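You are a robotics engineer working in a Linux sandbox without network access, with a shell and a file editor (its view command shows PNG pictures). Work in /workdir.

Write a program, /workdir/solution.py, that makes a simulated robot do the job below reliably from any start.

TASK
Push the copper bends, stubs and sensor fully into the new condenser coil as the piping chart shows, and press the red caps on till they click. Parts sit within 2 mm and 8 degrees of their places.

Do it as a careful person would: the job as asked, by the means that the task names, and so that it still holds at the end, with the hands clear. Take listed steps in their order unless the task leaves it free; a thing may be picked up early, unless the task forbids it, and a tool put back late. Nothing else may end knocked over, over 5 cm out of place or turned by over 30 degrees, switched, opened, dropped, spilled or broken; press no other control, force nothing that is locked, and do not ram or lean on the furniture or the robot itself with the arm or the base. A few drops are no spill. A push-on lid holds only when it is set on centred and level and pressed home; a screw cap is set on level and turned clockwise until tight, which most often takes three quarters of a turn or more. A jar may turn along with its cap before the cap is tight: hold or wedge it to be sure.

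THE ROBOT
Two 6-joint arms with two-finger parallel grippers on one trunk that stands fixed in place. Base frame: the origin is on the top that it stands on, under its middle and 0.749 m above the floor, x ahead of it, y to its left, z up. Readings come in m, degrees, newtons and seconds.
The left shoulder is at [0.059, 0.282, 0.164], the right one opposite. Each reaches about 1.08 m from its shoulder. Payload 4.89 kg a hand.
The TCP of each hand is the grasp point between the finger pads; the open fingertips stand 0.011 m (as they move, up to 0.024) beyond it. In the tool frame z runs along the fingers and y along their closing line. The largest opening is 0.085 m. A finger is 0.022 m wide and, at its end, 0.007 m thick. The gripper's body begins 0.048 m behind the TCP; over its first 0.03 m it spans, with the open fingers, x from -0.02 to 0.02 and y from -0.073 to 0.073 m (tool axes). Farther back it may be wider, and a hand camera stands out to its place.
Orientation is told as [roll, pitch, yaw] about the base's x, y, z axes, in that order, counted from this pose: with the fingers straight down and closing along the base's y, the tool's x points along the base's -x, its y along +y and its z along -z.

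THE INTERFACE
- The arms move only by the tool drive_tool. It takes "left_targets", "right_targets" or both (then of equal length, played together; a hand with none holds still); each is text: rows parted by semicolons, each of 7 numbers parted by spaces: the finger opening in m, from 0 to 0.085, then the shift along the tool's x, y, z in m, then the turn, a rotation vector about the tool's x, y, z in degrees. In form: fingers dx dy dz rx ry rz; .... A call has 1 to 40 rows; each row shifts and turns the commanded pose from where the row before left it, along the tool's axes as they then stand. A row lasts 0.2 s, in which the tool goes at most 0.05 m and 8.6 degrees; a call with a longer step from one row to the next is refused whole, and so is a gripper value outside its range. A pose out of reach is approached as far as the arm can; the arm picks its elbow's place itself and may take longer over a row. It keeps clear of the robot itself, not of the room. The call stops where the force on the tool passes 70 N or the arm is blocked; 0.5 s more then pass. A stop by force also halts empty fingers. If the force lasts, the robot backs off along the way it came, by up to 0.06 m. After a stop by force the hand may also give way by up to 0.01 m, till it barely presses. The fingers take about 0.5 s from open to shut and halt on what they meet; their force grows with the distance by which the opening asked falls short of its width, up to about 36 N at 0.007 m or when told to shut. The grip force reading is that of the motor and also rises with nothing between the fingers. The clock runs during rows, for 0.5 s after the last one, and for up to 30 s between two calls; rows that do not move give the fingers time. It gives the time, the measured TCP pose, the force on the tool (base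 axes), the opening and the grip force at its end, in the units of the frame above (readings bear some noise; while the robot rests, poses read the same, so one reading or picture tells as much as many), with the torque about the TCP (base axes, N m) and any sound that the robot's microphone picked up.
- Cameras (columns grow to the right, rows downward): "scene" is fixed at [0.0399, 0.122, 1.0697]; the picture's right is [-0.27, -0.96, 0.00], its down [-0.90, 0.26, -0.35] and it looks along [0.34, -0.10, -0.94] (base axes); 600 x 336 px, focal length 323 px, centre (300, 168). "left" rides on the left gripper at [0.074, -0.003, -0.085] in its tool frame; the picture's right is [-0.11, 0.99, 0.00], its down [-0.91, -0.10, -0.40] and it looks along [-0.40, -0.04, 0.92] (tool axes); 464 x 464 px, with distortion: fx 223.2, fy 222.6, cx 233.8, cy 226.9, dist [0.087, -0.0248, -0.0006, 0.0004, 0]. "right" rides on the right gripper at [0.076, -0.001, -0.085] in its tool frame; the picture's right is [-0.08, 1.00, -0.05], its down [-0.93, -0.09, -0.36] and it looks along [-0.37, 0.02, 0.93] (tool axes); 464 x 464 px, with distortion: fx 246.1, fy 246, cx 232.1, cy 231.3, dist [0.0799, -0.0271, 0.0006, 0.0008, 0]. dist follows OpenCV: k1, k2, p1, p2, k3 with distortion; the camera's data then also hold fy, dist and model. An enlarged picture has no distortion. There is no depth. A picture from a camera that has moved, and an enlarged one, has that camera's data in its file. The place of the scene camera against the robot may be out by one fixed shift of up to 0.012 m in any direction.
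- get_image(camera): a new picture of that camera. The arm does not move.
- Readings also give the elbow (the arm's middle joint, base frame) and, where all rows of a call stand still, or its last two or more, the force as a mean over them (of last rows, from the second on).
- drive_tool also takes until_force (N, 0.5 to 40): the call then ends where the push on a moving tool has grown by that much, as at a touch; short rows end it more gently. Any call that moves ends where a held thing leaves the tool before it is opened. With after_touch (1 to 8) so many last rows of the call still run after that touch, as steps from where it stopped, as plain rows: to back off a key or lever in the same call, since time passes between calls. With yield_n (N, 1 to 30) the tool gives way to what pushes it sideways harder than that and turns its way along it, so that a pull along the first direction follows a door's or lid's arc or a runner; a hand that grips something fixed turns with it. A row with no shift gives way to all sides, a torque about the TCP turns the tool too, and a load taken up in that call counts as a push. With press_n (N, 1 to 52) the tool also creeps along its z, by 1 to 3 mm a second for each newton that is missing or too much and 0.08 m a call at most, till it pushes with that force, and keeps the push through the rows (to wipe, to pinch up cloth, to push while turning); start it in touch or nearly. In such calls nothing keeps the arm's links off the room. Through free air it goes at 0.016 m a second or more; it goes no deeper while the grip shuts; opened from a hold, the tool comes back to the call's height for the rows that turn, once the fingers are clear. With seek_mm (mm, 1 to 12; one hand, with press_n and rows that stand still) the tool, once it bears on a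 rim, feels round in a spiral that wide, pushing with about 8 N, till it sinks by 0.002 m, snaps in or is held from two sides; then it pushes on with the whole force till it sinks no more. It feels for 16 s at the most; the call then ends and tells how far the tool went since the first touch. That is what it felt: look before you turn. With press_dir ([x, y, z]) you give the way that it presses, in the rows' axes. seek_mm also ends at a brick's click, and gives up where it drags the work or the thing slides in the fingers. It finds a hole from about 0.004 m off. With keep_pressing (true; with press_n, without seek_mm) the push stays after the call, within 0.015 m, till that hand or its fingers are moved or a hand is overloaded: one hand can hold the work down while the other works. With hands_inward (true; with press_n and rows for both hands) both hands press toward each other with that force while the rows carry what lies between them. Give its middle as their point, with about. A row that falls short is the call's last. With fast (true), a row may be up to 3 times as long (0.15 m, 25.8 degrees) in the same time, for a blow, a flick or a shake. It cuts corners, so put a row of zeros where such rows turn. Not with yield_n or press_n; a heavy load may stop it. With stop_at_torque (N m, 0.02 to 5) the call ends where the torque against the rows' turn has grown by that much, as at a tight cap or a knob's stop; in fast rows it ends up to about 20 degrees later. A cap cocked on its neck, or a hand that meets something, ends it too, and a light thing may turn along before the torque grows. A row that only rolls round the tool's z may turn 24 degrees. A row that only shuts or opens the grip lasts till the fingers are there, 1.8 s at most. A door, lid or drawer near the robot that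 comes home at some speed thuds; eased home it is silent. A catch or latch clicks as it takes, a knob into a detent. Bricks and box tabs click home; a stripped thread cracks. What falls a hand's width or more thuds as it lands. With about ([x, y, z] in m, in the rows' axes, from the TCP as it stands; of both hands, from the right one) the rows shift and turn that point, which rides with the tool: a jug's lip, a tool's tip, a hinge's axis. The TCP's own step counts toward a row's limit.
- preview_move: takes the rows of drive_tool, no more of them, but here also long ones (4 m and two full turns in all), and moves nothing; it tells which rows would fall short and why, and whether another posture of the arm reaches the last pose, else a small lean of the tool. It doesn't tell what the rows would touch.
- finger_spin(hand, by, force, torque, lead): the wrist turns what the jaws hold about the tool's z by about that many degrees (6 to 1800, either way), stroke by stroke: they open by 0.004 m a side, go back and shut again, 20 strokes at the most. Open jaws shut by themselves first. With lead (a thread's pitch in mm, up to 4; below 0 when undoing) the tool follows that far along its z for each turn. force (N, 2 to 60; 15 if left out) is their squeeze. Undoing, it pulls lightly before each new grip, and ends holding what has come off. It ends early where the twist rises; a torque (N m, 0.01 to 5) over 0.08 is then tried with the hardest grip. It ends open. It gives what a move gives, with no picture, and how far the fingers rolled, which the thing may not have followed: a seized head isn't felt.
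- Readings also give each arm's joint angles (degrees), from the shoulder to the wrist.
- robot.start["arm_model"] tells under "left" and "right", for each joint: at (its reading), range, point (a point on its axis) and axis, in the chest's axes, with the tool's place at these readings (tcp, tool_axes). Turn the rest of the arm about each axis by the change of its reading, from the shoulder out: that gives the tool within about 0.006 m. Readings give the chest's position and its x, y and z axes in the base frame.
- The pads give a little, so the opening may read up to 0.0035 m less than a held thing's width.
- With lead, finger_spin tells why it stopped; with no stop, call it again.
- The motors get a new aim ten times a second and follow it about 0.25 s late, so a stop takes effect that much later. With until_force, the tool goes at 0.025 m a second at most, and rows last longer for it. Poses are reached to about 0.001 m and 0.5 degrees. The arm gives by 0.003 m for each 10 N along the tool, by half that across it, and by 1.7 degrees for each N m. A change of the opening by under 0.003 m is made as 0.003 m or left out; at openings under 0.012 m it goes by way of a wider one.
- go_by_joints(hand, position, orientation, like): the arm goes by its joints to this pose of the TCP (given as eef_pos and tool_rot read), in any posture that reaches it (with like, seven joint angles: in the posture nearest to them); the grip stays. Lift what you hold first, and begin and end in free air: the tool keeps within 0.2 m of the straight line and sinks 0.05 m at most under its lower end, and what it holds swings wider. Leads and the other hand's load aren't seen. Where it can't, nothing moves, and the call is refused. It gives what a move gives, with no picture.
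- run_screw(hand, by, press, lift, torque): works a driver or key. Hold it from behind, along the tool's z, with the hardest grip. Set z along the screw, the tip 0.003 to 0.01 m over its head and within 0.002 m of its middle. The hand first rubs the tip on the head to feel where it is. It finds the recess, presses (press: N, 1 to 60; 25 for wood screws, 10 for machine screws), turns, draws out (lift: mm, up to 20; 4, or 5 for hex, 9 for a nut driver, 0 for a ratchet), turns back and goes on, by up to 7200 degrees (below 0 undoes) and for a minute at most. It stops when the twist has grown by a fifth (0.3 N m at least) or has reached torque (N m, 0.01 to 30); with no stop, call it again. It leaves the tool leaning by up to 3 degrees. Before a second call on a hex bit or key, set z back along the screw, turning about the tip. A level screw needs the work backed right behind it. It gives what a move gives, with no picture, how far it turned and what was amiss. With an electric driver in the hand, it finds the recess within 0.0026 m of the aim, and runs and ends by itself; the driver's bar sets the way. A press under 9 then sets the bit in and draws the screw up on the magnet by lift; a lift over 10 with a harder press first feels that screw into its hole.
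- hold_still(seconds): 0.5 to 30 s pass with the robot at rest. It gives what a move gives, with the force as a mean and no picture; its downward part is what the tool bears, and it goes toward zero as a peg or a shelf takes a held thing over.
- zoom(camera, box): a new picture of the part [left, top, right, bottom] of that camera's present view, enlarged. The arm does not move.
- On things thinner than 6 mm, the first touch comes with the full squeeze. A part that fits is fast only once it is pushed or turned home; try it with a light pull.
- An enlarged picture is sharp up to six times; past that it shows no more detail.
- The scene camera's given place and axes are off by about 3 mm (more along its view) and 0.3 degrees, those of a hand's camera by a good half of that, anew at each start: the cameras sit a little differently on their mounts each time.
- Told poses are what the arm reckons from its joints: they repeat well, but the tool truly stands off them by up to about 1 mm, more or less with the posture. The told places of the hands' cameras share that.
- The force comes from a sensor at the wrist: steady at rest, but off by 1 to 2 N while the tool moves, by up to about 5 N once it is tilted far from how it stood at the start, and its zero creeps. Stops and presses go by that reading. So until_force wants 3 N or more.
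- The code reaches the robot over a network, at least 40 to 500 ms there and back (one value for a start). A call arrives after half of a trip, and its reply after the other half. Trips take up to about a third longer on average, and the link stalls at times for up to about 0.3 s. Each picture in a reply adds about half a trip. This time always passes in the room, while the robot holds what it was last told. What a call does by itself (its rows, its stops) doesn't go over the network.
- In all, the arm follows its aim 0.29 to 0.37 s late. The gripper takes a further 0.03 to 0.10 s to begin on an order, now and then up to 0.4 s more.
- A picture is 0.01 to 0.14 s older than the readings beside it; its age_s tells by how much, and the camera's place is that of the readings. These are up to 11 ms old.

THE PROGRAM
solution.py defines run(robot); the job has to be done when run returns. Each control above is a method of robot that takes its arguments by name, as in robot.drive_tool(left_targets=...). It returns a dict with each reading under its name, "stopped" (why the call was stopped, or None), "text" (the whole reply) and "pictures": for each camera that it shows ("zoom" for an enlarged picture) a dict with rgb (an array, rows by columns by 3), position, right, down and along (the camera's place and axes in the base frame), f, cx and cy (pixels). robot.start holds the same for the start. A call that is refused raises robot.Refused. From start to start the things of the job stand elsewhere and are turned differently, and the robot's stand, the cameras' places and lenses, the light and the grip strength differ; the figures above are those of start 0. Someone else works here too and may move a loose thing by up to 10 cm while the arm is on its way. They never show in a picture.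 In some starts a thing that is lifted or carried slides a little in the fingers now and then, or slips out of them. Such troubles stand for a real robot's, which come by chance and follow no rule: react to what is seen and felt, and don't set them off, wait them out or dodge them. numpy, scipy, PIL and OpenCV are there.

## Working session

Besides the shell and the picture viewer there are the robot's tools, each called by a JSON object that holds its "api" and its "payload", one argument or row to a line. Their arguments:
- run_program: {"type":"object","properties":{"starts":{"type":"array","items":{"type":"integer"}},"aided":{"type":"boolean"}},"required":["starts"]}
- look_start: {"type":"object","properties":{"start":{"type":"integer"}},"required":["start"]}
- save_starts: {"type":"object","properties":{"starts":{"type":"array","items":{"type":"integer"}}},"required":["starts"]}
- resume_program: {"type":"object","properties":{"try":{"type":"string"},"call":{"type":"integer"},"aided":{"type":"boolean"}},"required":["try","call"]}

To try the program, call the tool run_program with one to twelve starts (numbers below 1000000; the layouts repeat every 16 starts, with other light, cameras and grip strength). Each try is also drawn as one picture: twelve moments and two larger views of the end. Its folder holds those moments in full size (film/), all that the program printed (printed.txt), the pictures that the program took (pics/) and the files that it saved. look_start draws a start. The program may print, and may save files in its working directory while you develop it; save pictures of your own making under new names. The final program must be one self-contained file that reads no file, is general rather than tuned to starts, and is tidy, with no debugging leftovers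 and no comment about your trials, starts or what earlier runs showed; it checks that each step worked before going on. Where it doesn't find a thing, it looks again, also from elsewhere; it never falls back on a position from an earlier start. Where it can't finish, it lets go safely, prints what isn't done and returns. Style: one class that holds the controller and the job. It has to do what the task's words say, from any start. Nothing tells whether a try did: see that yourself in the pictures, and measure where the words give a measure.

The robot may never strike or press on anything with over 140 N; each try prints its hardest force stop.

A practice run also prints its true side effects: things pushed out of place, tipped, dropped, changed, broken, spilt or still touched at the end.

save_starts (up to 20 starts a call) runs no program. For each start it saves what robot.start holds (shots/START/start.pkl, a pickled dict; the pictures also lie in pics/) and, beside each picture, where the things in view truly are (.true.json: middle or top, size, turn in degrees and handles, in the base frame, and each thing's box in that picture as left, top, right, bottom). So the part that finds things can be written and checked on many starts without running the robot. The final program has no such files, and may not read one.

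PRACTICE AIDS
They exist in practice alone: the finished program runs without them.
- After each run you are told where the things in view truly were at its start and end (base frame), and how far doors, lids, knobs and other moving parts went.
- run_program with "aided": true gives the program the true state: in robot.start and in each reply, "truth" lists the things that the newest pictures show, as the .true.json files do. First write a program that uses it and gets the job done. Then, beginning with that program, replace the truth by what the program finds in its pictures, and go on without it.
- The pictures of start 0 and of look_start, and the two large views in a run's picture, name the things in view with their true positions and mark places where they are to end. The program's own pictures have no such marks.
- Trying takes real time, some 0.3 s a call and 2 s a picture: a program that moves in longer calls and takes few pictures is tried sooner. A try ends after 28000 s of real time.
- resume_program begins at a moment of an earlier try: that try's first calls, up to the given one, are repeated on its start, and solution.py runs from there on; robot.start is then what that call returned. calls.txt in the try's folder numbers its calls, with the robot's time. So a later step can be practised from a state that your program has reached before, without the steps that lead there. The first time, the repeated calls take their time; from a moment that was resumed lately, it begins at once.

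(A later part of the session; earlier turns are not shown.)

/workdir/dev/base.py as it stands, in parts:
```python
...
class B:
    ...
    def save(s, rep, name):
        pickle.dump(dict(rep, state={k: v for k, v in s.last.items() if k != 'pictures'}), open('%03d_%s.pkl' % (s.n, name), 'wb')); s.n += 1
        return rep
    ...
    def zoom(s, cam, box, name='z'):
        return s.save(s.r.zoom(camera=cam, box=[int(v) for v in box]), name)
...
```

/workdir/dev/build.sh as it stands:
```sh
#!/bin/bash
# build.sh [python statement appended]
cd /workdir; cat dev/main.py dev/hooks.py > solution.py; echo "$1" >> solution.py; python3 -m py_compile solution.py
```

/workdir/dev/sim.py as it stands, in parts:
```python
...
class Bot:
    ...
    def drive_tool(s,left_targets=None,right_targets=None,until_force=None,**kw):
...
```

```bash
cd /workdir && cat > solution.py <<'EOF'
def run(robot):
    def caps():
        for cam, box in (('right', [200, 250, 280, 330]), ('scene', [360, 150, 400, 190])):
            r = robot.zoom(camera=cam, box=box)
            for t in r.get('truth') or []:
                if ('dust cap' in t['name']) and t['centre'][1] < 0:
                    print('   ', t['name'], t['centre'], t.get('tilt'), t.get('foot_top_z'))
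    print([l for l in robot.start['text'].split('\n') if not l.startswith(('left_', 'chest'))])
    caps()
    def mv(dz, n=1):
        r = robot.drive_tool(right_targets='; '.join(['0 0 0 %f 0 0 0' % dz] * n + ['0 0 0 0 0 0 0']))
        print(r['right_eef_pos'], r['right_wrist_force'], r['right_torque'], r.get('heard'), r['stopped'])
        return r['right_wrist_force'][2]
    for i in range(6):
        mv(-0.004)
    mv(-0.01, 3)
    caps()
    mv(0.01, 3)
    for i in range(20):
        if mv(0.001, 2) > 58: break
    mv(-0.01, 5)
    caps()
    raise SystemExit('probe')
EOF
```

```text
(no output)
```

{"api": "resume_program", "payload": {
  "try": "036_start125",
  "call": 567,
  "aided": true
}}

```text
start 125: the program crashed; ended at 1092 s after 29 calls; force stops 0; side effects: none; picture: runs/039_start125/film.png
truly, at the start (base frame, m): short return bend middle [0.391, 0.364, 0.011], turned 37.0 degrees; short return bend middle [0.555, 0.224, 0.011], turned 68.0 degrees; short return bend middle [0.247, 0.111, -0.002], turned 92.0 degrees; short return bend middle [0.418, -0.03, 0.011], turned -42.0 degrees; short return bend middle [0.429, -0.099, 0.011], turned -66.0 degrees; short return bend middle [0.354, -0.474, 0.011], turned -9.0 degrees; short return bend middle [0.206, -0.314, 0.011], turned 21.0 degrees; short return bend middle [0.226, -0.136, 0.011], turned -30.0 degrees; tall crossover bend middle [0.355, 0.246, 0.027], turned -88.0 degrees; necked liquid stub middle [0.244, 0.048, 0.014], turned -8.0 degrees; collared gas stub middle [0.522, 0.335, 0.017], turned 112.0 degrees; tall crossover bend middle [0.375, -0.364, 0.027], turned -88.0 degrees; necked liquid stub middle [0.419, -0.186, 0.014], turned -90.0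 degrees; collared gas stub middle [0.54, -0.457, 0.017], turned -67.0 degrees; blue coil sensor middle [0.406, -0.157, 0.013], turned 74.0 degrees; red dust cap middle [0.43, 0.105, 0.001], turned -154.0 degrees
truly, at the end (base frame, m): short return bend middle [0.318, 0.017, 0.097], turned -28.0 degrees; short return bend middle [0.316, 0.11, 0.097], turned -28.0 degrees; short return bend middle [0.304, 0.071, 0.097], turned -88.0 degrees; short return bend middle [0.326, -0.23, 0.097], turned -28.0 degrees; short return bend middle [0.32, -0.03, 0.097], turned 32.0 degrees; short return bend middle [0.339, -0.192, 0.097], turned -88.0 degrees; short return bend middle [0.323, -0.138, 0.097], turned 152.0 degrees; short return bend middle [0.322, -0.092, 0.097], turned 32.0 degrees; tall crossover bend middle [0.319, 0.017, 0.105], turned 62.0 degrees; necked liquid stub middle [0.334, -0.052, 0.1], turned 22.0 degrees; collared gas stub middle [0.33, 0.071, 0.103], turned 81.0 degrees; tall crossover bend middle [0.323, -0.138, 0.105], turned 62.0 degrees; necked liquid stub middle [0.308, -0.069, 0.1], turned -91.0 degrees; collared gas stub middle [0.312, -0.192, 0.103], turned -66.0 degrees; blue coil sensor middle [0.279, -0.062, 0.085], turned 29.0 degrees; red dust cap middle [0.43, 0.105, 0.001], turned -154.0 degrees
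['t: 1059.1', 'right_eef_pos: [0.3113, -0.1935, 0.1573]', 'right_tool_rot: [0.1, -0.3, 1.7]', 'right_wrist_force: [-3.8, 2.9, 45.1]', 'right_torque: [-0.17, 0.07, 0.01]', 'right_opening: 0.0', 'right_grip_force: 33.9', 'right_joint angles: [18.7, -20.2, 0.0, 135.0, 115.1, 90.0, 17.0]', 'right_elbow: [-0.081, -0.4599, 0.5632]', "right joints allow a turn about the tool's z of: [150.0, -190.0]"]
[0.3113, -0.1935, 0.1573] [-3.4, 3.1, 38.2] [-0.18, 0.03, 0.01] None None
[0.3111, -0.1938, 0.1574] [-1.3, 3.1, 27.4] [-0.13, -0.03, 0.01] None None
[0.3107, -0.1934, 0.1577] [0.3, 2.5, 17.1] [-0.2, -0.13, 0.0] None None
[0.3105, -0.1939, 0.1579] [0.0, 2.0, 7.4] [-0.19, -0.12, -0.01] None None
[0.3089, -0.1945, 0.1585] [-0.5, 1.2, -0.4] [-0.17, -0.1, 0.0] None None
[0.3088, -0.1949, 0.1626] [0.1, 1.1, -1.4] [-0.18, 0.03, 0.0] None None
[0.309, -0.1947, 0.1929] [-0.1, 0.3, -0.7] [-0.07, -0.01, -0.01] None None
[0.3093, -0.1946, 0.1625] [-0.2, 1.1, -0.4] [-0.17, -0.04, 0.0] None None
[0.3094, -0.1944, 0.1603] [-0.1, 1.3, -0.2] [-0.19, -0.01, 0.01] None None
[0.3096, -0.1947, 0.1582] [-0.3, 1.8, -0.2] [-0.27, -0.05, 0.0] None None
[0.3098, -0.1947, 0.1579] [-1.1, 1.2, 4.3] [-0.22, -0.09, 0.0] None None
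[0.31, -0.1945, 0.1579] [-1.6, 1.0, 7.4] [-0.23, -0.08, 0.0] None None
[0.3097, -0.1943, 0.1578] [-1.7, 0.1, 12.5] [-0.24, -0.06, 0.0] None None
[0.3099, -0.1944, 0.1577] [-3.2, 0.1, 18.0] [-0.24, -0.12, 0.0] None None
[0.31, -0.1942, 0.1576] [-4.1, -0.5, 23.4] [-0.28, -0.11, 0.0] None None
[0.3101, -0.1946, 0.1576] [-5.0, 0.2, 28.3] [-0.25, -0.08, 0.0] None None
[0.3104, -0.1942, 0.1576] [-6.0, -1.0, 34.0] [-0.31, -0.03, 0.0] None None
[0.3107, -0.1946, 0.1576] [-7.1, -1.0, 39.1] [-0.25, 0.01, 0.02] None None
[0.3105, -0.1945, 0.1576] [-6.9, -1.6, 44.6] [-0.27, 0.08, 0.01] None None
[0.3109, -0.1947, 0.1576] [-8.6, -1.6, 50.3] [-0.25, 0.12, 0.02] None None
[0.3111, -0.1946, 0.1576] [-9.4, -2.2, 55.5] [-0.29, 0.21, 0.02] None None
[0.3108, -0.1946, 0.1575] [-9.8, -2.4, 60.1] [-0.31, 0.18, 0.02] None None
[0.3089, -0.1944, 0.1846] [-0.3, 1.2, -2.2] [-0.18, -0.05, -0.01] None None
probe
```

```bash
cd /workdir; cp dev/main.py solution.py; sed -n 218,222p dev/main.py; sed -n 1059,1092p dev/main.py; grep -h "press cap" runs/03[2-5]*/log.txt runs/02[7-9]*/log.txt runs/030*/log.txt 2>/dev/null | sed 's/  */ /g' | head -50; ls runs/039_start125/pics
```

```text
def fingertip(gap):
    """How far the fingertips stand beyond the TCP at this opening."""
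    return math.sqrt(0.057 ** 2 - (gap / 2 - 0.0057) ** 2) - 0.0328


    def read_chart(self):
        viewpoints = (0, 0, -38), (0.04, 0.1, -35), (0.03, -0.1, -35)
        for (x, y, pitch), hand in itertools.product(viewpoints, SIDE):
            if self.visit(hand, self.work @ pose((x, y, 0.34)), 0, pitch):
                solid, colours_at = self.locate_chart(self.look(hand))
                plan = self.decode_chart(colours_at)
                if plan:
                    break
        else:
            raise RuntimeError("the piping chart could not be read")
        self.chart = solid
        for kind, holes in plan:
            ends = HOLES[list(holes)]
            label = "-".join(("front ", "back ")[i // 12] + str(i % 12 + 1) for i in holes)
            self.add_slot(kind, label, ends.mean(0), np.angle((ends[-1] - ends[0]) @ [1, 1j, 0], True))
            if kind == "collared":
                self.add_slot("cap", label, ends[0] + [0, 0, HEIGHT[kind] - DEPTH[kind]])
        self.add_slot("sensor", "the well", WELL)

    def add_slot(self, kind, label, mouth, yaw=0.0):
        seat = pose((mouth - [0, 0, DEPTH[kind]]) * self.scale, (0, 0, yaw))
        self.slots.append(SimpleNamespace(kind=kind, label=label, pose=seat, filled=False, home=False))

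    def seat(self, hand, slot):
        """The pose of the part that sits home in this slot, as this arm reckons it."""
        return self.coil[hand] @ slot.pose

    def open_slots(self, kind):
        """The empty slots of this kind under which all that belongs there is home."""
        def under(low, high):
            return (norm((low.pose - high.pose)[:2, 3]) < 0.005
                    and (low.kind, high.kind) in (("short", "tall"), ("collared", "cap")))

        return [slot for slot in self.slots if slot.kind == kind and not slot.filled
 press cap right from [0.1 0.2 1.7] to [-0.6 -0.4 -0.1] [-0.6, 2.3, 50.3] click
 press cap right from [-0.1 0.3 1.6] to [-0.4 -0.2 -0.3] [-3.4, 0.5, 50.6] click
 press cap left from [ 0. -0.3 1.9] to [-0.7 0.5 -0. ] [-1.7, -3.2, 50.4] click
 press cap left from [-0.2 -0.5 1.8] to [-0.7 -0. -0.2] [-4.3, -0.7, 49.1] click
 press cap right from [-0.5 0.2 1.5] to [-0.3 -0.5 -0.3] [-1.9, 0.7, 49.8] click
 press cap left from [ 0.7 -0.1 1.7] to [ 0.2 0.6 -0. ] [-1.3, -2.2, 48.6] click
 press cap right from [-0.1 0. 2. ] to [ 0. -0.5 -0.1] [-3.9, 2.0, 51.4] click
 press cap right from [ 0.7 -0.4 7.5] to [-1.1 -2.4 -4.6] [-3.7, 1.1, 51.3] 
 press cap right from [ 0.2 -0.2 1.7] to [-0. -0.8 0. ] [-4.4, 1.6, 50.5] click
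 press cap left from [ 1. -0.1 1.8] to [ 0.5 0.6 -0. ] [-4.5, -1.4, 50.5] click
 press cap right from [0.6 0.2 1. ] to [ 0.6 -0.6 -0.8] [-4.0, 3.5, 51.6] click
 press cap right from [0.1 0. 1.4] to [ 0.2 -0.5 -0.5] [-2.4, 0.2, 49.6] click
 press cap right from [-0.1 -0.3 1.6] to [-1.1 -1.4 -0.3] [1.2, 3.7, 50.0] click
 press cap right from [-0.2 0.2 1.5] to [-0.3 -0.3 -0.3] [-0.5, 1.2, 49.8] click
 press cap right from [-0.3 0.5 1.8] to [-0.4 -0.3 -0.4] [-2.6, 2.6, 51.0] click
 press cap right from [0.7 0.9 1.5] to [ 0.9 -0.3 -0.9] [-1.9, 1.5, 50.4] click
 press cap right from [0.3 0.6 2.1] to [-0.5 -0.2 0.1] [-4.2, 3.5, 53.1] click
 press cap left from [ 0. -0.1 2. ] to [0.2 0.7 0.5] [-5.8, -1.1, 52.1] click
 press cap right from [-0.1 -0.3 1.6] to [-0.6 -0.5 -0.3] [-3.5, 2.7, 51.9] click
 press cap right from [0.3 0.8 1.9] to [-0. 0.1 -0.3] [-2.5, -0.2, 51.5] click
 press cap left from [ 0.3 -0.7 2.1] to [-0. 0.6 0. ] [-1.2, -3.6, 50.2] click
 press cap left from [ 0.2 -0.2 1.5] to [ 0.2 0.6 -0.2] [-1.4, -0.7, 49.7] click
 press cap right from [0.4 0.6 1.6] to [ 0.4 0.2 -0.5] [-5.1, 2.6, 51.2] click
 press cap right from [ 0.3 -0.1 1.7] to [-0.2 -0.5 -0.2] [-1.3, 1.0, 49.6] click
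 press cap right from [ 0.3 -0.5 1.6] to [ 0.4 -1.3 -0.3] [-3.2, 2.6, 49.9] click
 press cap right from [0.2 0.4 1.2] to [-0.1 -0.3 -0.7] [-1.2, 1.0, 51.5] click
 press cap right from [ 0.2 -0.8 1.8] to [-0.2 -1.2 0.2] [-4.7, 0.2, 49.4] click
 press cap left from [-0.1 0.2 1.6] to [-0.2 0.7 -0.4] [-3.0, 1.3, 51.2] click
 press cap right from [-0.1 0.3 2.2] to [ 0. -0.2 0.4] [-4.1, 1.3, 49.0] click
 press cap left from [ 0.7 -0.7 1.6] to [ 0.8 -0.1 -0.4] [-4.4, 0.3, 49.4] click
 press cap right from [0.4 0.3 1.6] to [ 0.4 -0.1 -0.2] [-8.2, 2.5, 49.7] click
 press cap left from [ 0.2 -0.4 1.8] to [ 0.3 0.6 -0.1] [-3.7, 0.3, 51.3] click
 press cap right from [0.5 0.1 1.6] to [ 0.3 -0.8 0. ] [0.1, 3.7, 52.7] click
 press cap right from [ 0.8 -0.2 1.6] to [-0.1 -1. -0.4] [1.7, -2.1, 51.7] click
 press cap right from [-0. -0. 1.7] to [-0. -0.7 -0.3] [-1.7, 1.8, 52.6] click
 press cap right from [ 0.3 -0.3 1.6] to [ 0.2 -1. -0.4] [-2.3, -0.6, 51.2] click
 press cap right from [ 0.5 -0.1 1.8] to [ 0.2 -1.3 -0. ] [-3.6, 3.0, 52.0] click
 press cap right from [ 0.2 -0.2 2. ] to [ 0.1 -0.9 -0. ] [-1.3, 0.2, 49.6] click
 press cap right from [ 0.5 -0.1 1.8] to [ 0.5 -0.4 0. ] [-3.7, -0.6, 51.0] click
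 press cap right from [ 0.4 -0.2 1.9] to [-0.3 -0.5 -0.3] [-1.2, 0.0, 49.9] click
 press cap right from [0.1 0.2 1.7] to [-0.3 -0.3 -0.2] [-4.0, 0.6, 49.7] click
 press cap left from [ 0.5 -0.6 1.7] to [ 0.1 0.7 -0.1] [-1.2, -0.9, 53.3] click
 press cap right from [ 0.3 -0.2 1.6] to [-0.3 -0.5 -0.3] [-6.0, 2.3, 51.4] click
 press cap left from [1. 0. 1.9] to [ 0.6 0.8 -0. ] [-2.8, -2.3, 51.6] click
 press cap right from [-0.2 0.4 1.7] to [-0.4 0.2 -0.3] [-1.7, 1.2, 48.0] click
 press cap right from [0.3 1. 1.5] to [ 0.1 0.2 -0.1] [-1.4, 0.9, 47.9] click
624_zoom.json
624_zoom.png
625_zoom.json
625_zoom.png
633_zoom.json
633_zoom.png
634_zoom.json
634_zoom.png
652_zoom.json
652_zoom.png
653_zoom.json
653_zoom.png
```

```bash
cd /workdir && cat > solution.py <<'EOF'
import numpy as np
def run(robot):
    def caps():
        r = robot.get_image(camera='right'); p = r['pictures']['right']
        d = np.array([0.312, -0.192, 0.122]) - p['position']
        u = p['cx'] + p['f'] * (d @ p['right']) / (d @ p['along']); v = p['cy'] + p['f'] * (d @ p['down']) / (d @ p['along'])
        r = robot.zoom(camera='right', box=[int(u - 35), int(v - 35), int(u + 35), int(v + 35)])
        for t in r.get('truth') or []:
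            if 'cap' in t['name'] or 'collared' in t['name']:
                print('   ', t)
    def mv(row, n=1, g=0):
        r = robot.drive_tool(right_targets='; '.join(['%f %s' % (g, row)] * n + ['%f 0 0 0 0 0 0' % g] * 2))
        print(r['right_eef_pos'], r['right_wrist_force'], r.get('heard'), r['stopped'])
    mv('0 0 -0.02 0 0 0', 4)
    mv('0 0 0 0 0 0', 2, 0.085)
    caps()
    mv('0.03 0 0 0 -8 0', 3, 0.085)
    caps()
    raise SystemExit('probe')
EOF
```

```text
(no output)
```

{"api": "resume_program", "payload": {
  "try": "036_start125",
  "call": 567,
  "aided": true
}}

```text
start 125: the program crashed; ended at 1066 s after 7 calls; force stops 0; side effects: none; picture: runs/040_start125/film.png
truly, at the start (base frame, m): short return bend middle [0.391, 0.364, 0.011], turned 37.0 degrees; short return bend middle [0.555, 0.224, 0.011], turned 68.0 degrees; short return bend middle [0.247, 0.111, -0.002], turned 92.0 degrees; short return bend middle [0.418, -0.03, 0.011], turned -42.0 degrees; short return bend middle [0.429, -0.099, 0.011], turned -66.0 degrees; short return bend middle [0.354, -0.474, 0.011], turned -9.0 degrees; short return bend middle [0.206, -0.314, 0.011], turned 21.0 degrees; short return bend middle [0.226, -0.136, 0.011], turned -30.0 degrees; tall crossover bend middle [0.355, 0.246, 0.027], turned -88.0 degrees; necked liquid stub middle [0.244, 0.048, 0.014], turned -8.0 degrees; collared gas stub middle [0.522, 0.335, 0.017], turned 112.0 degrees; tall crossover bend middle [0.375, -0.364, 0.027], turned -88.0 degrees; necked liquid stub middle [0.419, -0.186, 0.014], turned -90.0 degrees; collared gas stub middle [0.54, -0.457, 0.017], turned -67.0 degrees; blue coil sensor middle [0.406, -0.157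, 0.013], turned 74.0 degrees; red dust cap middle [0.43, 0.105, 0.001], turned -154.0 degrees
truly, at the end (base frame, m): short return bend middle [0.318, 0.017, 0.097], turned -28.0 degrees; short return bend middle [0.316, 0.11, 0.097], turned -28.0 degrees; short return bend middle [0.304, 0.071, 0.097], turned -88.0 degrees; short return bend middle [0.326, -0.23, 0.097], turned -28.0 degrees; short return bend middle [0.32, -0.03, 0.097], turned 32.0 degrees; short return bend middle [0.339, -0.192, 0.097], turned -88.0 degrees; short return bend middle [0.323, -0.138, 0.097], turned 152.0 degrees; short return bend middle [0.322, -0.092, 0.097], turned 32.0 degrees; tall crossover bend middle [0.319, 0.017, 0.105], turned 62.0 degrees; necked liquid stub middle [0.334, -0.052, 0.1], turned 22.0 degrees; collared gas stub middle [0.33, 0.071, 0.103], turned 81.0 degrees; tall crossover bend middle [0.323, -0.138, 0.105], turned 62.0 degrees; necked liquid stub middle [0.308, -0.069, 0.1], turned -91.0 degrees; collared gas stub middle [0.312, -0.192, 0.103], turned -66.0 degrees; blue coil sensor middle [0.279, -0.062, 0.085], turned 29.0 degrees; red dust cap middle [0.43, 0.105, 0.001], turned -154.0 degrees
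[0.3092, -0.1946, 0.2187] [-0.1, 0.9, -1.2] None None
[0.3093, -0.1945, 0.2187] [-0.1, 1.0, -1.1] None None
    {'name': 'collared gas stub', 'centre': [0.33, 0.071, 0.103], 'size': [0.017, 0.017, 0.05], 'yaw': 81.0, 'tilt': 0, 'foot_top_z': [0.078, 0.128]}
    {'name': 'collared gas stub', 'centre': [0.312, -0.192, 0.103], 'size': [0.017, 0.017, 0.05], 'yaw': -66.0, 'tilt': 0, 'foot_top_z': [0.078, 0.128]}
    {'name': 'red dust cap', 'centre': [0.43, 0.105, 0.001], 'size': [0.018, 0.018, 0.017], 'yaw': -154.0, 'tilt': 0, 'foot_top_z': [-0.008, 0.009]}
[0.2208, -0.1971, 0.2063] [-0.7, 0.7, 0.4] None None
    {'name': 'collared gas stub', 'centre': [0.33, 0.071, 0.103], 'size': [0.017, 0.017, 0.05], 'yaw': 81.0, 'tilt': 0, 'foot_top_z': [0.078, 0.128]}
    {'name': 'collared gas stub', 'centre': [0.312, -0.192, 0.103], 'size': [0.017, 0.017, 0.05], 'yaw': -66.0, 'tilt': 0, 'foot_top_z': [0.078, 0.128]}
    {'name': 'red dust cap', 'centre': [0.43, 0.105, 0.001], 'size': [0.018, 0.018, 0.017], 'yaw': -154.0, 'tilt': 0, 'foot_top_z': [-0.008, 0.009]}
probe
```

```bash
cd /workdir && ls runs/040_start125/pics runs/036_start125/film && python3 -c "
from PIL import Image
import glob
f=sorted(glob.glob('runs/040_start125/pics/*zoom.png'))
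im=[Image.open(x).resize((500,500)) for x in f]
o=Image.new('RGB',(500*len(im),500))
for i,x in enumerate(im): o.paste(x,(500*i,0))
o.save('pics/a.png')"
```

```text
runs/036_start125/film:
00_0s.png
01_38s.png
02_78s.png
03_135s.png
04_191s.png
05_277s.png
06_380s.png
07_521s.png
08_713s.png
09_835s.png
10_977s.png
11_1133s.png

runs/040_start125/pics:
627_right.json
627_right.png
628_zoom.json
628_zoom.png
630_right.json
630_right.png
631_zoom.json
631_zoom.png
```

View /workdir/pics/a.png

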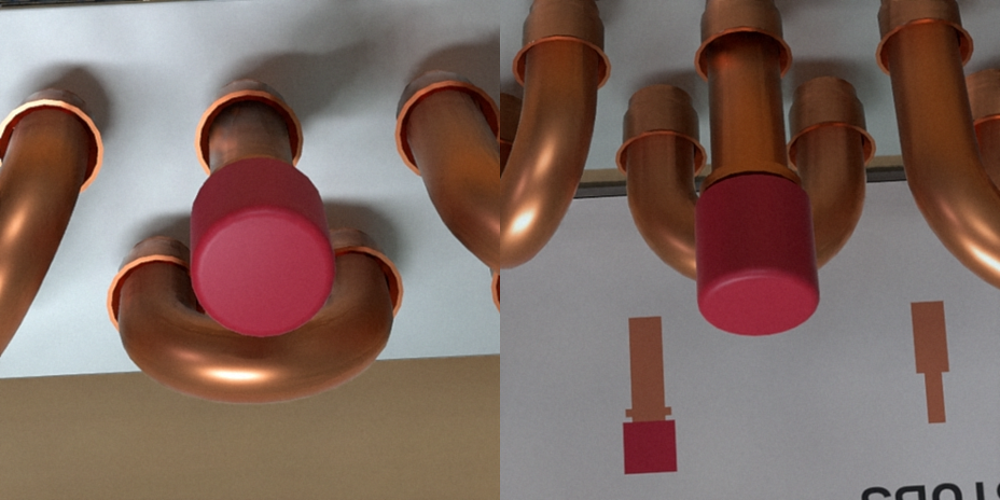

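```bash
cd /workdir && cat > solution.py <<'EOF'
import numpy as np
def run(robot):
    def caps():
        r = robot.get_image(camera='right')
        print(len(r['truth']))
        for t in r.get('truth') or []:
            if 'dust cap' in t['name']:
                print('   ', t)
    def mv(row, n=1, g=0):
        r = robot.drive_tool(right_targets='; '.join(['%f %s' % (g, row)] * n + ['%f 0 0 0 0 0 0' % g] * 2))
        print(r['right_eef_pos'], r['right_wrist_force'], r.get('heard'), r['stopped'])
    print([l for l in robot.start['text'].split('\n') if not l.startswith(('left_', 'chest'))])
    mv('0 0 -0.02 0 0 0', 4)
    mv('0 0 0 0 0 8', 10, 0)
    caps()
    raise SystemExit('probe')
EOF
```

```text
(no output)
```

{"api": "resume_program", "payload": {
  "try": "036_start125",
  "call": 567,
  "aided": true
}}

```text
start 125: the program crashed; ended at 1064 s after 3 calls; force stops 0; side effects: none; picture: runs/041_start125/film.png
truly, at the start (base frame, m): short return bend middle [0.391, 0.364, 0.011], turned 37.0 degrees; short return bend middle [0.555, 0.224, 0.011], turned 68.0 degrees; short return bend middle [0.247, 0.111, -0.002], turned 92.0 degrees; short return bend middle [0.418, -0.03, 0.011], turned -42.0 degrees; short return bend middle [0.429, -0.099, 0.011], turned -66.0 degrees; short return bend middle [0.354, -0.474, 0.011], turned -9.0 degrees; short return bend middle [0.206, -0.314, 0.011], turned 21.0 degrees; short return bend middle [0.226, -0.136, 0.011], turned -30.0 degrees; tall crossover bend middle [0.355, 0.246, 0.027], turned -88.0 degrees; necked liquid stub middle [0.244, 0.048, 0.014], turned -8.0 degrees; collared gas stub middle [0.522, 0.335, 0.017], turned 112.0 degrees; tall crossover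 bend middle [0.375, -0.364, 0.027], turned -88.0 degrees; necked liquid stub middle [0.419, -0.186, 0.014], turned -90.0 degrees; collared gas stub middle [0.54, -0.457, 0.017], turned -67.0 degrees; blue coil sensor middle [0.406, -0.157, 0.013], turned 74.0 degrees; red dust cap middle [0.43, 0.105, 0.001], turned -154.0 degrees
truly, at the end (base frame, m): short return bend middle [0.318, 0.017, 0.097], turned -28.0 degrees; short return bend middle [0.316, 0.11, 0.097], turned -28.0 degrees; short return bend middle [0.304, 0.071, 0.097], turned -88.0 degrees; short return bend middle [0.326, -0.23, 0.097], turned -28.0 degrees; short return bend middle [0.32, -0.03, 0.097], turned 32.0 degrees; short return bend middle [0.339, -0.192, 0.097], turned -88.0 degrees; short return bend middle [0.323, -0.138, 0.097], turned 152.0 degrees; short return bend middle [0.322, -0.092, 0.097], turned 32.0 degrees; tall crossover bend middle [0.319, 0.017, 0.105], turned 62.0 degrees; necked liquid stub middle [0.334, -0.052, 0.1], turned 22.0 degrees; collared gas stub middle [0.33, 0.071, 0.103], turned 81.0 degrees; tall crossover bend middle [0.323, -0.138, 0.105], turned 62.0 degrees; necked liquid stub middle [0.308, -0.069, 0.1], turned -91.0 degrees; collared gas stub middle [0.312, -0.192, 0.103], turned -66.0 degrees; blue coil sensor middle [0.279, -0.062, 0.085], turned 29.0 degrees; red dust cap middle [0.43, 0.105, 0.001], turned -154.0 degrees
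['t: 1059.1', 'right_eef_pos: [0.3113, -0.1935, 0.1573]', 'right_tool_rot: [0.1, -0.3, 1.7]', 'right_wrist_force: [-3.8, 2.9, 45.1]', 'right_torque: [-0.17, 0.07, 0.01]', 'right_opening: 0.0', 'right_grip_force: 33.9', 'right_joint angles: [18.7, -20.2, 0.0, 135.0, 115.1, 90.0, 17.0]', 'right_elbow: [-0.081, -0.4599, 0.5632]', "right joints allow a turn about the tool's z of: [150.0, -190.0]"]
[0.3092, -0.1946, 0.2187] [-0.1, 0.9, -1.2] None None
[0.3093, -0.1946, 0.2185] [-0.3, 1.3, -1.4] None None
16
    {'name': 'red dust cap', 'centre': [0.43, 0.105, 0.001], 'size': [0.018, 0.018, 0.017], 'yaw': -154.0, 'tilt': 0, 'foot_top_z': [-0.008, 0.009]}
probe
```

{"api": "resume_program", "payload": {
  "try": "036_start125",
  "call": 566,
  "aided": true
}}

```text
start 125: the program crashed; ended at 1063 s after 3 calls; force stops 0; side effects: none; picture: runs/042_start125/film.png
truly, at the start (base frame, m): short return bend middle [0.391, 0.364, 0.011], turned 37.0 degrees; short return bend middle [0.555, 0.224, 0.011], turned 68.0 degrees; short return bend middle [0.247, 0.111, -0.002], turned 92.0 degrees; short return bend middle [0.418, -0.03, 0.011], turned -42.0 degrees; short return bend middle [0.429, -0.099, 0.011], turned -66.0 degrees; short return bend middle [0.354, -0.474, 0.011], turned -9.0 degrees; short return bend middle [0.206, -0.314, 0.011], turned 21.0 degrees; short return bend middle [0.226, -0.136, 0.011], turned -30.0 degrees; tall crossover bend middle [0.355, 0.246, 0.027], turned -88.0 degrees; necked liquid stub middle [0.244, 0.048, 0.014], turned -8.0 degrees; collared gas stub middle [0.522, 0.335, 0.017], turned 112.0 degrees; tall crossover bend middle [0.375, -0.364, 0.027], turned -88.0 degrees; necked liquid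 stub middle [0.419, -0.186, 0.014], turned -90.0 degrees; collared gas stub middle [0.54, -0.457, 0.017], turned -67.0 degrees; blue coil sensor middle [0.406, -0.157, 0.013], turned 74.0 degrees; red dust cap middle [0.43, 0.105, 0.001], turned -154.0 degrees
truly, at the end (base frame, m): short return bend middle [0.318, 0.017, 0.097], turned -28.0 degrees; short return bend middle [0.316, 0.11, 0.097], turned -28.0 degrees; short return bend middle [0.304, 0.071, 0.097], turned -88.0 degrees; short return bend middle [0.326, -0.23, 0.097], turned -28.0 degrees; short return bend middle [0.32, -0.03, 0.097], turned 32.0 degrees; short return bend middle [0.339, -0.192, 0.097], turned -88.0 degrees; short return bend middle [0.323, -0.138, 0.097], turned 152.0 degrees; short return bend middle [0.322, -0.092, 0.097], turned 32.0 degrees; tall crossover bend middle [0.319, 0.017, 0.105], turned 62.0 degrees; necked liquid stub middle [0.334, -0.052, 0.1], turned 22.0 degrees; collared gas stub middle [0.33, 0.071, 0.103], turned 81.0 degrees; tall crossover bend middle [0.323, -0.138, 0.105], turned 62.0 degrees; necked liquid stub middle [0.308, -0.069, 0.1], turned -91.0 degrees; collared gas stub middle [0.312, -0.192, 0.103], turned -66.0 degrees; blue coil sensor middle [0.279, -0.062, 0.085], turned 29.0 degrees; red dust cap middle [0.43, 0.105, 0.001], turned -154.0 degrees
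['t: 1057.9', 'right_eef_pos: [0.3113, -0.1934, 0.1573]', 'right_tool_rot: [0.1, -0.4, 1.7]', 'right_wrist_force: [-4.9, 2.3, 46.2]', 'right_torque: [-0.13, 0.08, 0.0]', 'right_opening: 0.0', 'right_grip_force: 33.9', 'right_joint angles: [18.7, -20.2, 0.0, 135.0, 115.1, 89.9, 17.0]', 'right_elbow: [-0.081, -0.4599, 0.5632]', "right joints allow a turn about the tool's z of: [150.0, -190.0]"]
[0.3093, -0.1946, 0.2199] [0.1, 1.1, -0.7] None None
[0.3094, -0.1946, 0.2197] [0.1, 1.1, -1.2] None None
16
    {'name': 'red dust cap', 'centre': [0.43, 0.105, 0.001], 'size': [0.018, 0.018, 0.017], 'yaw': -154.0, 'tilt': 0, 'foot_top_z': [-0.008, 0.009]}
probe
```

{"api": "resume_program", "payload": {
  "try": "036_start125",
  "call": 568,
  "aided": true
}}

```text
start 125: the program crashed; ended at 1066 s after 3 calls; force stops 0; side effects: none; picture: runs/043_start125/film.png
truly, at the start (base frame, m): short return bend middle [0.391, 0.364, 0.011], turned 37.0 degrees; short return bend middle [0.555, 0.224, 0.011], turned 68.0 degrees; short return bend middle [0.247, 0.111, -0.002], turned 92.0 degrees; short return bend middle [0.418, -0.03, 0.011], turned -42.0 degrees; short return bend middle [0.429, -0.099, 0.011], turned -66.0 degrees; short return bend middle [0.354, -0.474, 0.011], turned -9.0 degrees; short return bend middle [0.206, -0.314, 0.011], turned 21.0 degrees; short return bend middle [0.226, -0.136, 0.011], turned -30.0 degrees; tall crossover bend middle [0.355, 0.246, 0.027], turned -88.0 degrees; necked liquid stub middle [0.244, 0.048, 0.014], turned -8.0 degrees; collared gas stub middle [0.522, 0.335, 0.017], turned 112.0 degrees; tall crossover bend middle [0.375, -0.364, 0.027], turned -88.0 degrees; necked liquid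 stub middle [0.419, -0.186, 0.014], turned -90.0 degrees; collared gas stub middle [0.54, -0.457, 0.017], turned -67.0 degrees; blue coil sensor middle [0.406, -0.157, 0.013], turned 74.0 degrees; red dust cap middle [0.43, 0.105, 0.001], turned -154.0 degrees
truly, at the end (base frame, m): short return bend middle [0.318, 0.017, 0.097], turned -28.0 degrees; short return bend middle [0.316, 0.11, 0.097], turned -28.0 degrees; short return bend middle [0.304, 0.071, 0.097], turned -88.0 degrees; short return bend middle [0.326, -0.23, 0.097], turned -28.0 degrees; short return bend middle [0.32, -0.03, 0.097], turned 32.0 degrees; short return bend middle [0.339, -0.192, 0.097], turned -88.0 degrees; short return bend middle [0.323, -0.138, 0.097], turned 152.0 degrees; short return bend middle [0.322, -0.092, 0.097], turned 32.0 degrees; tall crossover bend middle [0.319, 0.017, 0.105], turned 62.0 degrees; necked liquid stub middle [0.334, -0.052, 0.1], turned 22.0 degrees; collared gas stub middle [0.33, 0.071, 0.103], turned 81.0 degrees; tall crossover bend middle [0.323, -0.138, 0.105], turned 62.0 degrees; necked liquid stub middle [0.308, -0.069, 0.1], turned -91.0 degrees; collared gas stub middle [0.312, -0.192, 0.103], turned -66.0 degrees; blue coil sensor middle [0.279, -0.062, 0.085], turned 29.0 degrees; red dust cap middle [0.43, 0.105, 0.001], turned -154.0 degrees
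['t: 1060.5', 'right_eef_pos: [0.3115, -0.1934, 0.1572]', 'right_tool_rot: [0.1, -0.3, 1.7]', 'right_wrist_force: [-5.7, 2.4, 51.5]', 'right_torque: [-0.22, 0.18, 0.01]', 'right_opening: 0.0', 'right_grip_force: 33.9', 'right_joint angles: [18.7, -20.2, 0.0, 135.0, 115.1, 89.9, 17.0]', 'right_elbow: [-0.081, -0.4599, 0.5632]', "right joints allow a turn about the tool's z of: [150.0, -190.0]"]
[0.3093, -0.1949, 0.2174] [0.1, 1.4, -1.7] None None
[0.3094, -0.1949, 0.2171] [-0.5, 1.2, -0.7] None None
16
    {'name': 'red dust cap', 'centre': [0.43, 0.105, 0.001], 'size': [0.018, 0.018, 0.017], 'yaw': -154.0, 'tilt': 0, 'foot_top_z': [-0.008, 0.009]}
probe
```

{"api": "resume_program", "payload": {
  "try": "036_start125",
  "call": 565,
  "aided": true
}}

```text
start 125: the program crashed; ended at 1061 s after 3 calls; force stops 0; side effects: none; picture: runs/044_start125/film.png
truly, at the start (base frame, m): short return bend middle [0.391, 0.364, 0.011], turned 37.0 degrees; short return bend middle [0.555, 0.224, 0.011], turned 68.0 degrees; short return bend middle [0.247, 0.111, -0.002], turned 92.0 degrees; short return bend middle [0.418, -0.03, 0.011], turned -42.0 degrees; short return bend middle [0.429, -0.099, 0.011], turned -66.0 degrees; short return bend middle [0.354, -0.474, 0.011], turned -9.0 degrees; short return bend middle [0.206, -0.314, 0.011], turned 21.0 degrees; short return bend middle [0.226, -0.136, 0.011], turned -30.0 degrees; tall crossover bend middle [0.355, 0.246, 0.027], turned -88.0 degrees; necked liquid stub middle [0.244, 0.048, 0.014], turned -8.0 degrees; collared gas stub middle [0.522, 0.335, 0.017], turned 112.0 degrees; tall crossover bend middle [0.375, -0.364, 0.027], turned -88.0 degrees; necked liquid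 stub middle [0.419, -0.186, 0.014], turned -90.0 degrees; collared gas stub middle [0.54, -0.457, 0.017], turned -67.0 degrees; blue coil sensor middle [0.406, -0.157, 0.013], turned 74.0 degrees; red dust cap middle [0.43, 0.105, 0.001], turned -154.0 degrees
truly, at the end (base frame, m): short return bend middle [0.318, 0.017, 0.097], turned -28.0 degrees; short return bend middle [0.316, 0.11, 0.097], turned -28.0 degrees; short return bend middle [0.304, 0.071, 0.097], turned -88.0 degrees; short return bend middle [0.326, -0.23, 0.097], turned -28.0 degrees; short return bend middle [0.32, -0.03, 0.097], turned 32.0 degrees; short return bend middle [0.339, -0.192, 0.097], turned -88.0 degrees; short return bend middle [0.323, -0.138, 0.097], turned 152.0 degrees; short return bend middle [0.322, -0.092, 0.097], turned 32.0 degrees; tall crossover bend middle [0.319, 0.017, 0.105], turned 62.0 degrees; necked liquid stub middle [0.334, -0.052, 0.1], turned 22.0 degrees; collared gas stub middle [0.33, 0.071, 0.103], turned 81.0 degrees; tall crossover bend middle [0.323, -0.138, 0.105], turned 62.0 degrees; necked liquid stub middle [0.308, -0.069, 0.1], turned -91.0 degrees; collared gas stub middle [0.312, -0.192, 0.103], turned -66.0 degrees; blue coil sensor middle [0.279, -0.062, 0.085], turned 29.0 degrees; red dust cap middle [0.43, 0.105, 0.001], turned -154.0 degrees
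['t: 1055.7', 'right_eef_pos: [0.3116, -0.1931, 0.1574]', 'right_tool_rot: [0.0, -0.1, 1.7]', 'right_wrist_force: [-3.8, 1.0, 28.7]', 'right_torque: [-0.14, 0.05, 0.0]', 'right_opening: 0.0', 'right_grip_force: 33.9', 'right_joint angles: [18.8, -19.9, 0.0, 134.7, 114.8, 90.0, 17.1]', 'right_elbow: [-0.079, -0.4599, 0.5642]', "right joints allow a turn about the tool's z of: [150.0, -190.0]"]
[0.3097, -0.1938, 0.2266] [0.2, 0.8, -0.8] None None
[0.3098, -0.1938, 0.2264] [0.4, 1.4, -0.6] None None
16
    {'name': 'red dust cap', 'centre': [0.43, 0.105, 0.001], 'size': [0.018, 0.018, 0.017], 'yaw': -154.0, 'tilt': 0, 'foot_top_z': [-0.008, 0.009]}
probe
```

```bash
cd /workdir && cat > solution.py <<'EOF'
import numpy as np
def run(robot):
    def caps():
        r = robot.zoom(camera='right', box=[200, 230, 270, 300])
        print(len(r['truth']), [(t['centre'], t['tilt'], t['foot_top_z']) for t in r['truth'] if 'dust cap' in t['name']])
    def mv(row, n=1, g=0):
        r = robot.drive_tool(right_targets='; '.join(['%f %s' % (g, row)] * n + ['%f 0 0 0 0 0 0' % g] * 1))
        print(r['right_eef_pos'], r['right_wrist_force'], r.get('heard'), r['stopped'])
        return r['right_wrist_force'][2]
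    s = robot.start
    print(s['right_eef_pos'], s['right_wrist_force'], s['right_opening'], s.get('heard'), list(s))
    for i in range(14):
        if mv('0 0 0.001 0 0 0', 2) > 50: break
    mv('0 0 -0.02 0 0 0', 2)
    mv('0 0 0 0 0 0', 2, .085)
    caps()
    mv('0 0 0 0 0 8', 10, .085)
    caps()
    raise SystemExit('probe')
EOF
```

```text
(no output)
```

{"api": "resume_program", "payload": {
  "try": "036_start125",
  "call": 564,
  "aided": true
}}

```text
start 125: the program crashed; ended at 1074 s after 16 calls; force stops 0; side effects: none; picture: runs/045_start125/film.png
truly, at the start (base frame, m): short return bend middle [0.391, 0.364, 0.011], turned 37.0 degrees; short return bend middle [0.555, 0.224, 0.011], turned 68.0 degrees; short return bend middle [0.247, 0.111, -0.002], turned 92.0 degrees; short return bend middle [0.418, -0.03, 0.011], turned -42.0 degrees; short return bend middle [0.429, -0.099, 0.011], turned -66.0 degrees; short return bend middle [0.354, -0.474, 0.011], turned -9.0 degrees; short return bend middle [0.206, -0.314, 0.011], turned 21.0 degrees; short return bend middle [0.226, -0.136, 0.011], turned -30.0 degrees; tall crossover bend middle [0.355, 0.246, 0.027], turned -88.0 degrees; necked liquid stub middle [0.244, 0.048, 0.014], turned -8.0 degrees; collared gas stub middle [0.522, 0.335, 0.017], turned 112.0 degrees; tall crossover bend middle [0.375, -0.364, 0.027], turned -88.0 degrees; necked liquid stub middle [0.419, -0.186, 0.014], turned -90.0 degrees; collared gas stub middle [0.54, -0.457, 0.017], turned -67.0 degrees; blue coil sensor middle [0.406, -0.157, 0.013], turned 74.0 degrees; red dust cap middle [0.43, 0.105, 0.001], turned -154.0 degrees
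truly, at the end (base frame, m): short return bend middle [0.318, 0.017, 0.097], turned -28.0 degrees; short return bend middle [0.316, 0.11, 0.097], turned -28.0 degrees; short return bend middle [0.304, 0.071, 0.097], turned -88.0 degrees; short return bend middle [0.326, -0.23, 0.097], turned -28.0 degrees; short return bend middle [0.32, -0.03, 0.097], turned 32.0 degrees; short return bend middle [0.339, -0.192, 0.097], turned -88.0 degrees; short return bend middle [0.323, -0.138, 0.097], turned 152.0 degrees; short return bend middle [0.322, -0.092, 0.097], turned 32.0 degrees; tall crossover bend middle [0.319, 0.017, 0.105], turned 62.0 degrees; necked liquid stub middle [0.334, -0.052, 0.1], turned 22.0 degrees; collared gas stub middle [0.33, 0.071, 0.103], turned 81.0 degrees; tall crossover bend middle [0.323, -0.138, 0.105], turned 62.0 degrees; necked liquid stub middle [0.308, -0.069, 0.1], turned -91.0 degrees; collared gas stub middle [0.312, -0.192, 0.103], turned -66.0 degrees; blue coil sensor middle [0.279, -0.062, 0.085], turned 29.0 degrees; red dust cap middle [0.43, 0.105, 0.001], turned -154.0 degrees
[0.311, -0.1928, 0.1579] [-0.4, 0.7, 0.1] 0.0 None ['stopped', 'text', 't', 'left_eef_pos', 'left_tool_rot', 'left_wrist_force', 'left_torque', 'left_opening', 'left_grip_force', 'left_joint angles', 'left_elbow', 'right_eef_pos', 'right_tool_rot', 'right_wrist_force', 'right_torque', 'right_opening', 'right_grip_force', 'right_joint angles', 'right_elbow', "right joints allow a turn about the tool's z of", 'chest position', 'chest axes', 'stopped in row 8 (right hand)', 'truth', 'pictures', 'arm_model']
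[0.3112, -0.1928, 0.1578] [-0.8, 0.6, 4.7] None None
[0.3114, -0.1926, 0.1578] [-1.8, 0.0, 10.2] None None
[0.3118, -0.1924, 0.1578] [-2.9, -0.1, 15.6] None None
[0.3114, -0.1924, 0.1576] [-3.5, -0.7, 24.0] None None
[0.3116, -0.1923, 0.1576] [-3.7, -0.7, 26.1] None None
[0.3115, -0.1926, 0.1575] [-4.3, -0.1, 29.9] None None
[0.3115, -0.1927, 0.1575] [-5.7, -0.9, 33.3] None None
[0.3117, -0.1926, 0.1575] [-6.2, -1.2, 38.8] None None
[0.3119, -0.1925, 0.1575] [-7.3, -1.3, 44.0] None None
[0.3123, -0.1927, 0.1575] [-8.4, -1.3, 49.4] None None
[0.3125, -0.1926, 0.1575] [-9.1, -1.6, 54.7] None None
[0.3112, -0.1929, 0.1761] [0.0, 1.1, -0.9] None None
[0.3114, -0.1929, 0.1761] [-0.1, 0.9, -0.5] None None
16 [([0.43, 0.105, 0.001], 0, [-0.008, 0.009])]
[0.3114, -0.193, 0.1759] [0.0, 0.9, -0.8] None None
16 [([0.43, 0.105, 0.001], 0, [-0.008, 0.009])]
probe
```

```bash
cd /workdir && cat > solution.py <<'EOF'
def run(robot):
    s = robot.start
    print(s['t'], s['right_eef_pos'], s['right_tool_rot'], s['right_wrist_force'], s['right_opening'], s.get('heard'), s['stopped'])
    r = robot.zoom(camera='right', box=[200, 230, 290, 320])
    print(len(r['truth']), [(t['centre'], t['tilt'], t['foot_top_z']) for t in r['truth'] if 'dust cap' in t['name']])
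    raise SystemExit('probe')
EOF
grep -h -B4 -A6 "heard: snap" runs/032*/log.txt runs/030*/log.txt 2>/dev/null| sed 's/  */ /g' | cut -c1-140 | head -40; echo; for f in runs/0*/log.txt; do awk -v f=$f '/heard: (snap|click)|heard:.*snap/{getline n; if (n !~ /press cap/) print f, $0, "->", n}' $f; done | sed 's/  */ /g' | cut -c1-200 | tail -20
```

```text
 NOTE call 710 t 1400.0 ['head pan, tilt: [-3.5, 62.5]']
 NOTE call 711 t 1401.5 ['head pan, tilt: [-3.5, 62.5]']
 NOTE call 712 t 1402.5 ['head pan, tilt: [-3.5, 62.5]']
 NOTE call 713 t 1404.8 ['head pan, tilt: [-3.5, 62.5]']
 NOTE call 714 t 1408.5 ['head pan, tilt: [-3.5, 62.5]', 'heard: snap']
 NOTE call 715 t 1410.8 ['head pan, tilt: [-3.5, 62.5]']
 NOTE call 716 t 1412.4 ['head pan, tilt: [-3.5, 62.5]']
 NOTE call 717 t 1413.6 ['head pan, tilt: [-3.5, 62.5]']
 press cap right from [0.4 0.6 1.6] to [ 0.4 0.2 -0.5] [-5.1, 2.6, 51.2] click
 NOTE call 718 t 1415.0 ['head pan, tilt: [-3.5, 62.5]']
 NOTE call 719 t 1416.1 ['head pan, tilt: [-3.5, 62.5]']
--
 NOTE call 739 t 1458.7 ['head pan, tilt: [-3.5, 62.5]']
 NOTE call 740 t 1460.1 ['head pan, tilt: [-3.5, 62.5]']
 NOTE call 741 t 1461.3 ['head pan, tilt: [-3.5, 62.5]']
 NOTE call 742 t 1463.8 ['head pan, tilt: [-3.5, 62.5]']
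 NOTE call 743 t 1467.4 ['head pan, tilt: [-3.5, 62.5]', 'heard: snap']
 NOTE call 744 t 1470.1 ['head pan, tilt: [-3.5, 62.5]']
 NOTE call 745 t 1471.7 ['head pan, tilt: [-3.5, 62.5]']
 NOTE call 746 t 1473.0 ['head pan, tilt: [-3.5, 62.5]']
 press cap right from [ 0.3 -0.1 1.7] to [-0.2 -0.5 -0.2] [-1.3, 1.0, 49.6] click
 NOTE call 747 t 1474.4 ['head pan, tilt: [-3.5, 62.5]']
 NOTE call 748 t 1475.4 ['head pan, tilt: [-3.5, 62.5]']
--
 picked 18.4 t 1092.1
 held 45 q 0.82 foot moved [-0.4 -0.1 -0.2] [ 0.4 0. -0.1] cap at [ 433.4 -141.2 220. ] tilt 15.3 ERR [-0.6 0.8 0. ] truetilt 14
 insert front 11 tooltilt 15 room 4.1 call 578
 feel [-0.1 0.5 1.8] [1.0, 0.6, 2.4]
 NOTE call 587 t 1122.1 ['heard: snap']
 press cap right from [ 0.3 -0.5 1.6] to [ 0.4 -1.3 -0.3] [-3.2, 2.6, 49.9] click
HANDLE cap [ 259. -313.2 13. ] call 592 t 1128.9 cpu 113
 fit 46 2 q 0.81 cap at [ 259. -313.4 8.4] tilt 0.6 ERR [-0. 0.6 -0.6] truetilt 0
 pick right w 18.1 cost 2.3 tooltilt 27 room 3.6 q [-35. -27. 158. 108. 75. 33.] call 596
 picked 18.4 t 1156.2
 held 47 q 0.86 foot moved [-0.2 0.3 -1.1] [-0.5 0.5 -0.2] cap at [ 435.1 -140.9 217.2] tilt 26.3 ERR [0.1 0.1 0.2] truetilt 27
 insert back 2 tooltilt 26 room 3.2 call 606
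 feel [0.5 0.2 1.5] [0.0, 1.3, 1.9]
 NOTE call 615 t 1180.7 ['heard: snap']
 press cap right from [0.2 0.4 1.2] to [-0.1 -0.3 -0.7] [-1.2, 1.0, 51.5] click
END 17 calls 624 pics 128 t 1200.7 real 1324 cpu 122

runs/014_start14/log.txt NOTE call 726 t 1329.3 ['heard: snap', 'hardest press of base, trunk or arm so far: 133 N'] -> feel [0.2 0.4 1.4] [3.3, -0.4, 1.4]
runs/014_start20/log.txt NOTE call 923 t 1716.2 ['the right tool went since the first touch: [-0.0009, -0.0022, -0.0096]', 'heard: snap'] -> feel [ 1.4 -0.7 -0.3] [-0.6, 0.7, 16.8]
runs/014_start20/log.txt NOTE call 955 t 1774.6 ['heard: snap'] -> STOP call 957 stopped in row 3 (right hand): the force on the tool passed its limit at 70 N (the readings are from after the stop); t
runs/017_start32/log.txt NOTE call 609 t 1162.2 ['heard: snap'] -> feel [ 0.9 1.1 -0.6] [-1.2, -1.7, 1.8]
runs/017_start39/log.txt NOTE call 598 t 1279.2 ['heard: snap'] -> feel [0.3 0.4 0.7] [0.9, 0.6, -1.1]
runs/030_start100/log.txt NOTE call 714 t 1408.5 ['head pan, tilt: [-3.5, 62.5]', 'heard: snap'] -> NOTE call 715 t 1410.8 ['head pan, tilt: [-3.5, 62.5]']
runs/030_start100/log.txt NOTE call 743 t 1467.4 ['head pan, tilt: [-3.5, 62.5]', 'heard: snap'] -> NOTE call 744 t 1470.1 ['head pan, tilt: [-3.5, 62.5]']
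```

{"api": "resume_program", "payload": {
  "try": "036_start125",
  "call": 559,
  "aided": true
}}

```text
start 125: the program crashed; ended at 1045 s after 1 calls; force stops 0; side effects: dust cap is still touched; picture: runs/046_start125/film.png
truly, at the start (base frame, m): short return bend middle [0.391, 0.364, 0.011], turned 37.0 degrees; short return bend middle [0.555, 0.224, 0.011], turned 68.0 degrees; short return bend middle [0.247, 0.111, -0.002], turned 92.0 degrees; short return bend middle [0.418, -0.03, 0.011], turned -42.0 degrees; short return bend middle [0.429, -0.099, 0.011], turned -66.0 degrees; short return bend middle [0.354, -0.474, 0.011], turned -9.0 degrees; short return bend middle [0.206, -0.314, 0.011], turned 21.0 degrees; short return bend middle [0.226, -0.136, 0.011], turned -30.0 degrees; tall crossover bend middle [0.355, 0.246, 0.027], turned -88.0 degrees; necked liquid stub middle [0.244, 0.048, 0.014], turned -8.0 degrees; collared gas stub middle [0.522, 0.335, 0.017], turned 112.0 degrees; tall crossover bend middle [0.375, -0.364, 0.027], turned -88.0 degrees; necked liquid stub middle [0.419, -0.186, 0.014], turned -90.0 degrees; collared gas stub middle [0.54, -0.457, 0.017], turned -67.0 degrees; blue coil sensor middle [0.406, -0.157, 0.013], turned 74.0 degrees; red dust cap middle [0.43, 0.105, 0.001], turned -154.0 degrees
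truly, at the end (base frame, m): short return bend middle [0.318, 0.017, 0.097], turned -28.0 degrees; short return bend middle [0.316, 0.11, 0.097], turned -28.0 degrees; short return bend middle [0.304, 0.071, 0.097], turned -88.0 degrees; short return bend middle [0.326, -0.23, 0.097], turned -28.0 degrees; short return bend middle [0.32, -0.03, 0.097], turned 32.0 degrees; short return bend middle [0.339, -0.192, 0.097], turned -88.0 degrees; short return bend middle [0.323, -0.138, 0.097], turned 152.0 degrees; short return bend middle [0.322, -0.092, 0.097], turned 32.0 degrees; tall crossover bend middle [0.319, 0.017, 0.105], turned 62.0 degrees; necked liquid stub middle [0.334, -0.052, 0.1], turned 22.0 degrees; collared gas stub middle [0.33, 0.071, 0.103], turned 81.0 degrees; tall crossover bend middle [0.323, -0.138, 0.105], turned 62.0 degrees; necked liquid stub middle [0.308, -0.069, 0.1], turned -91.0 degrees; collared gas stub middle [0.312, -0.192, 0.103], turned -66.0 degrees; blue coil sensor middle [0.279, -0.062, 0.085], turned 29.0 degrees; red dust cap middle [0.43, 0.105, 0.001], turned -154.0 degrees
1044.9 [0.3117, -0.1919, 0.1444] [0.1, -0.1, 1.7] [-0.2, 1.2, 0.1] 0.0179 None stopped in row 15 (right hand): the force on the tool changed by as much as was asked; the commanded pose now lies on the row's line, as far along as the tool got
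16 [([0.43, 0.105, 0.001], 0, [-0.008, 0.009])]
probe
```

```bash
cd /workdir && dev/build.sh "MAXT=3000; MAXSET=20" && echo built
```

```text
built
```

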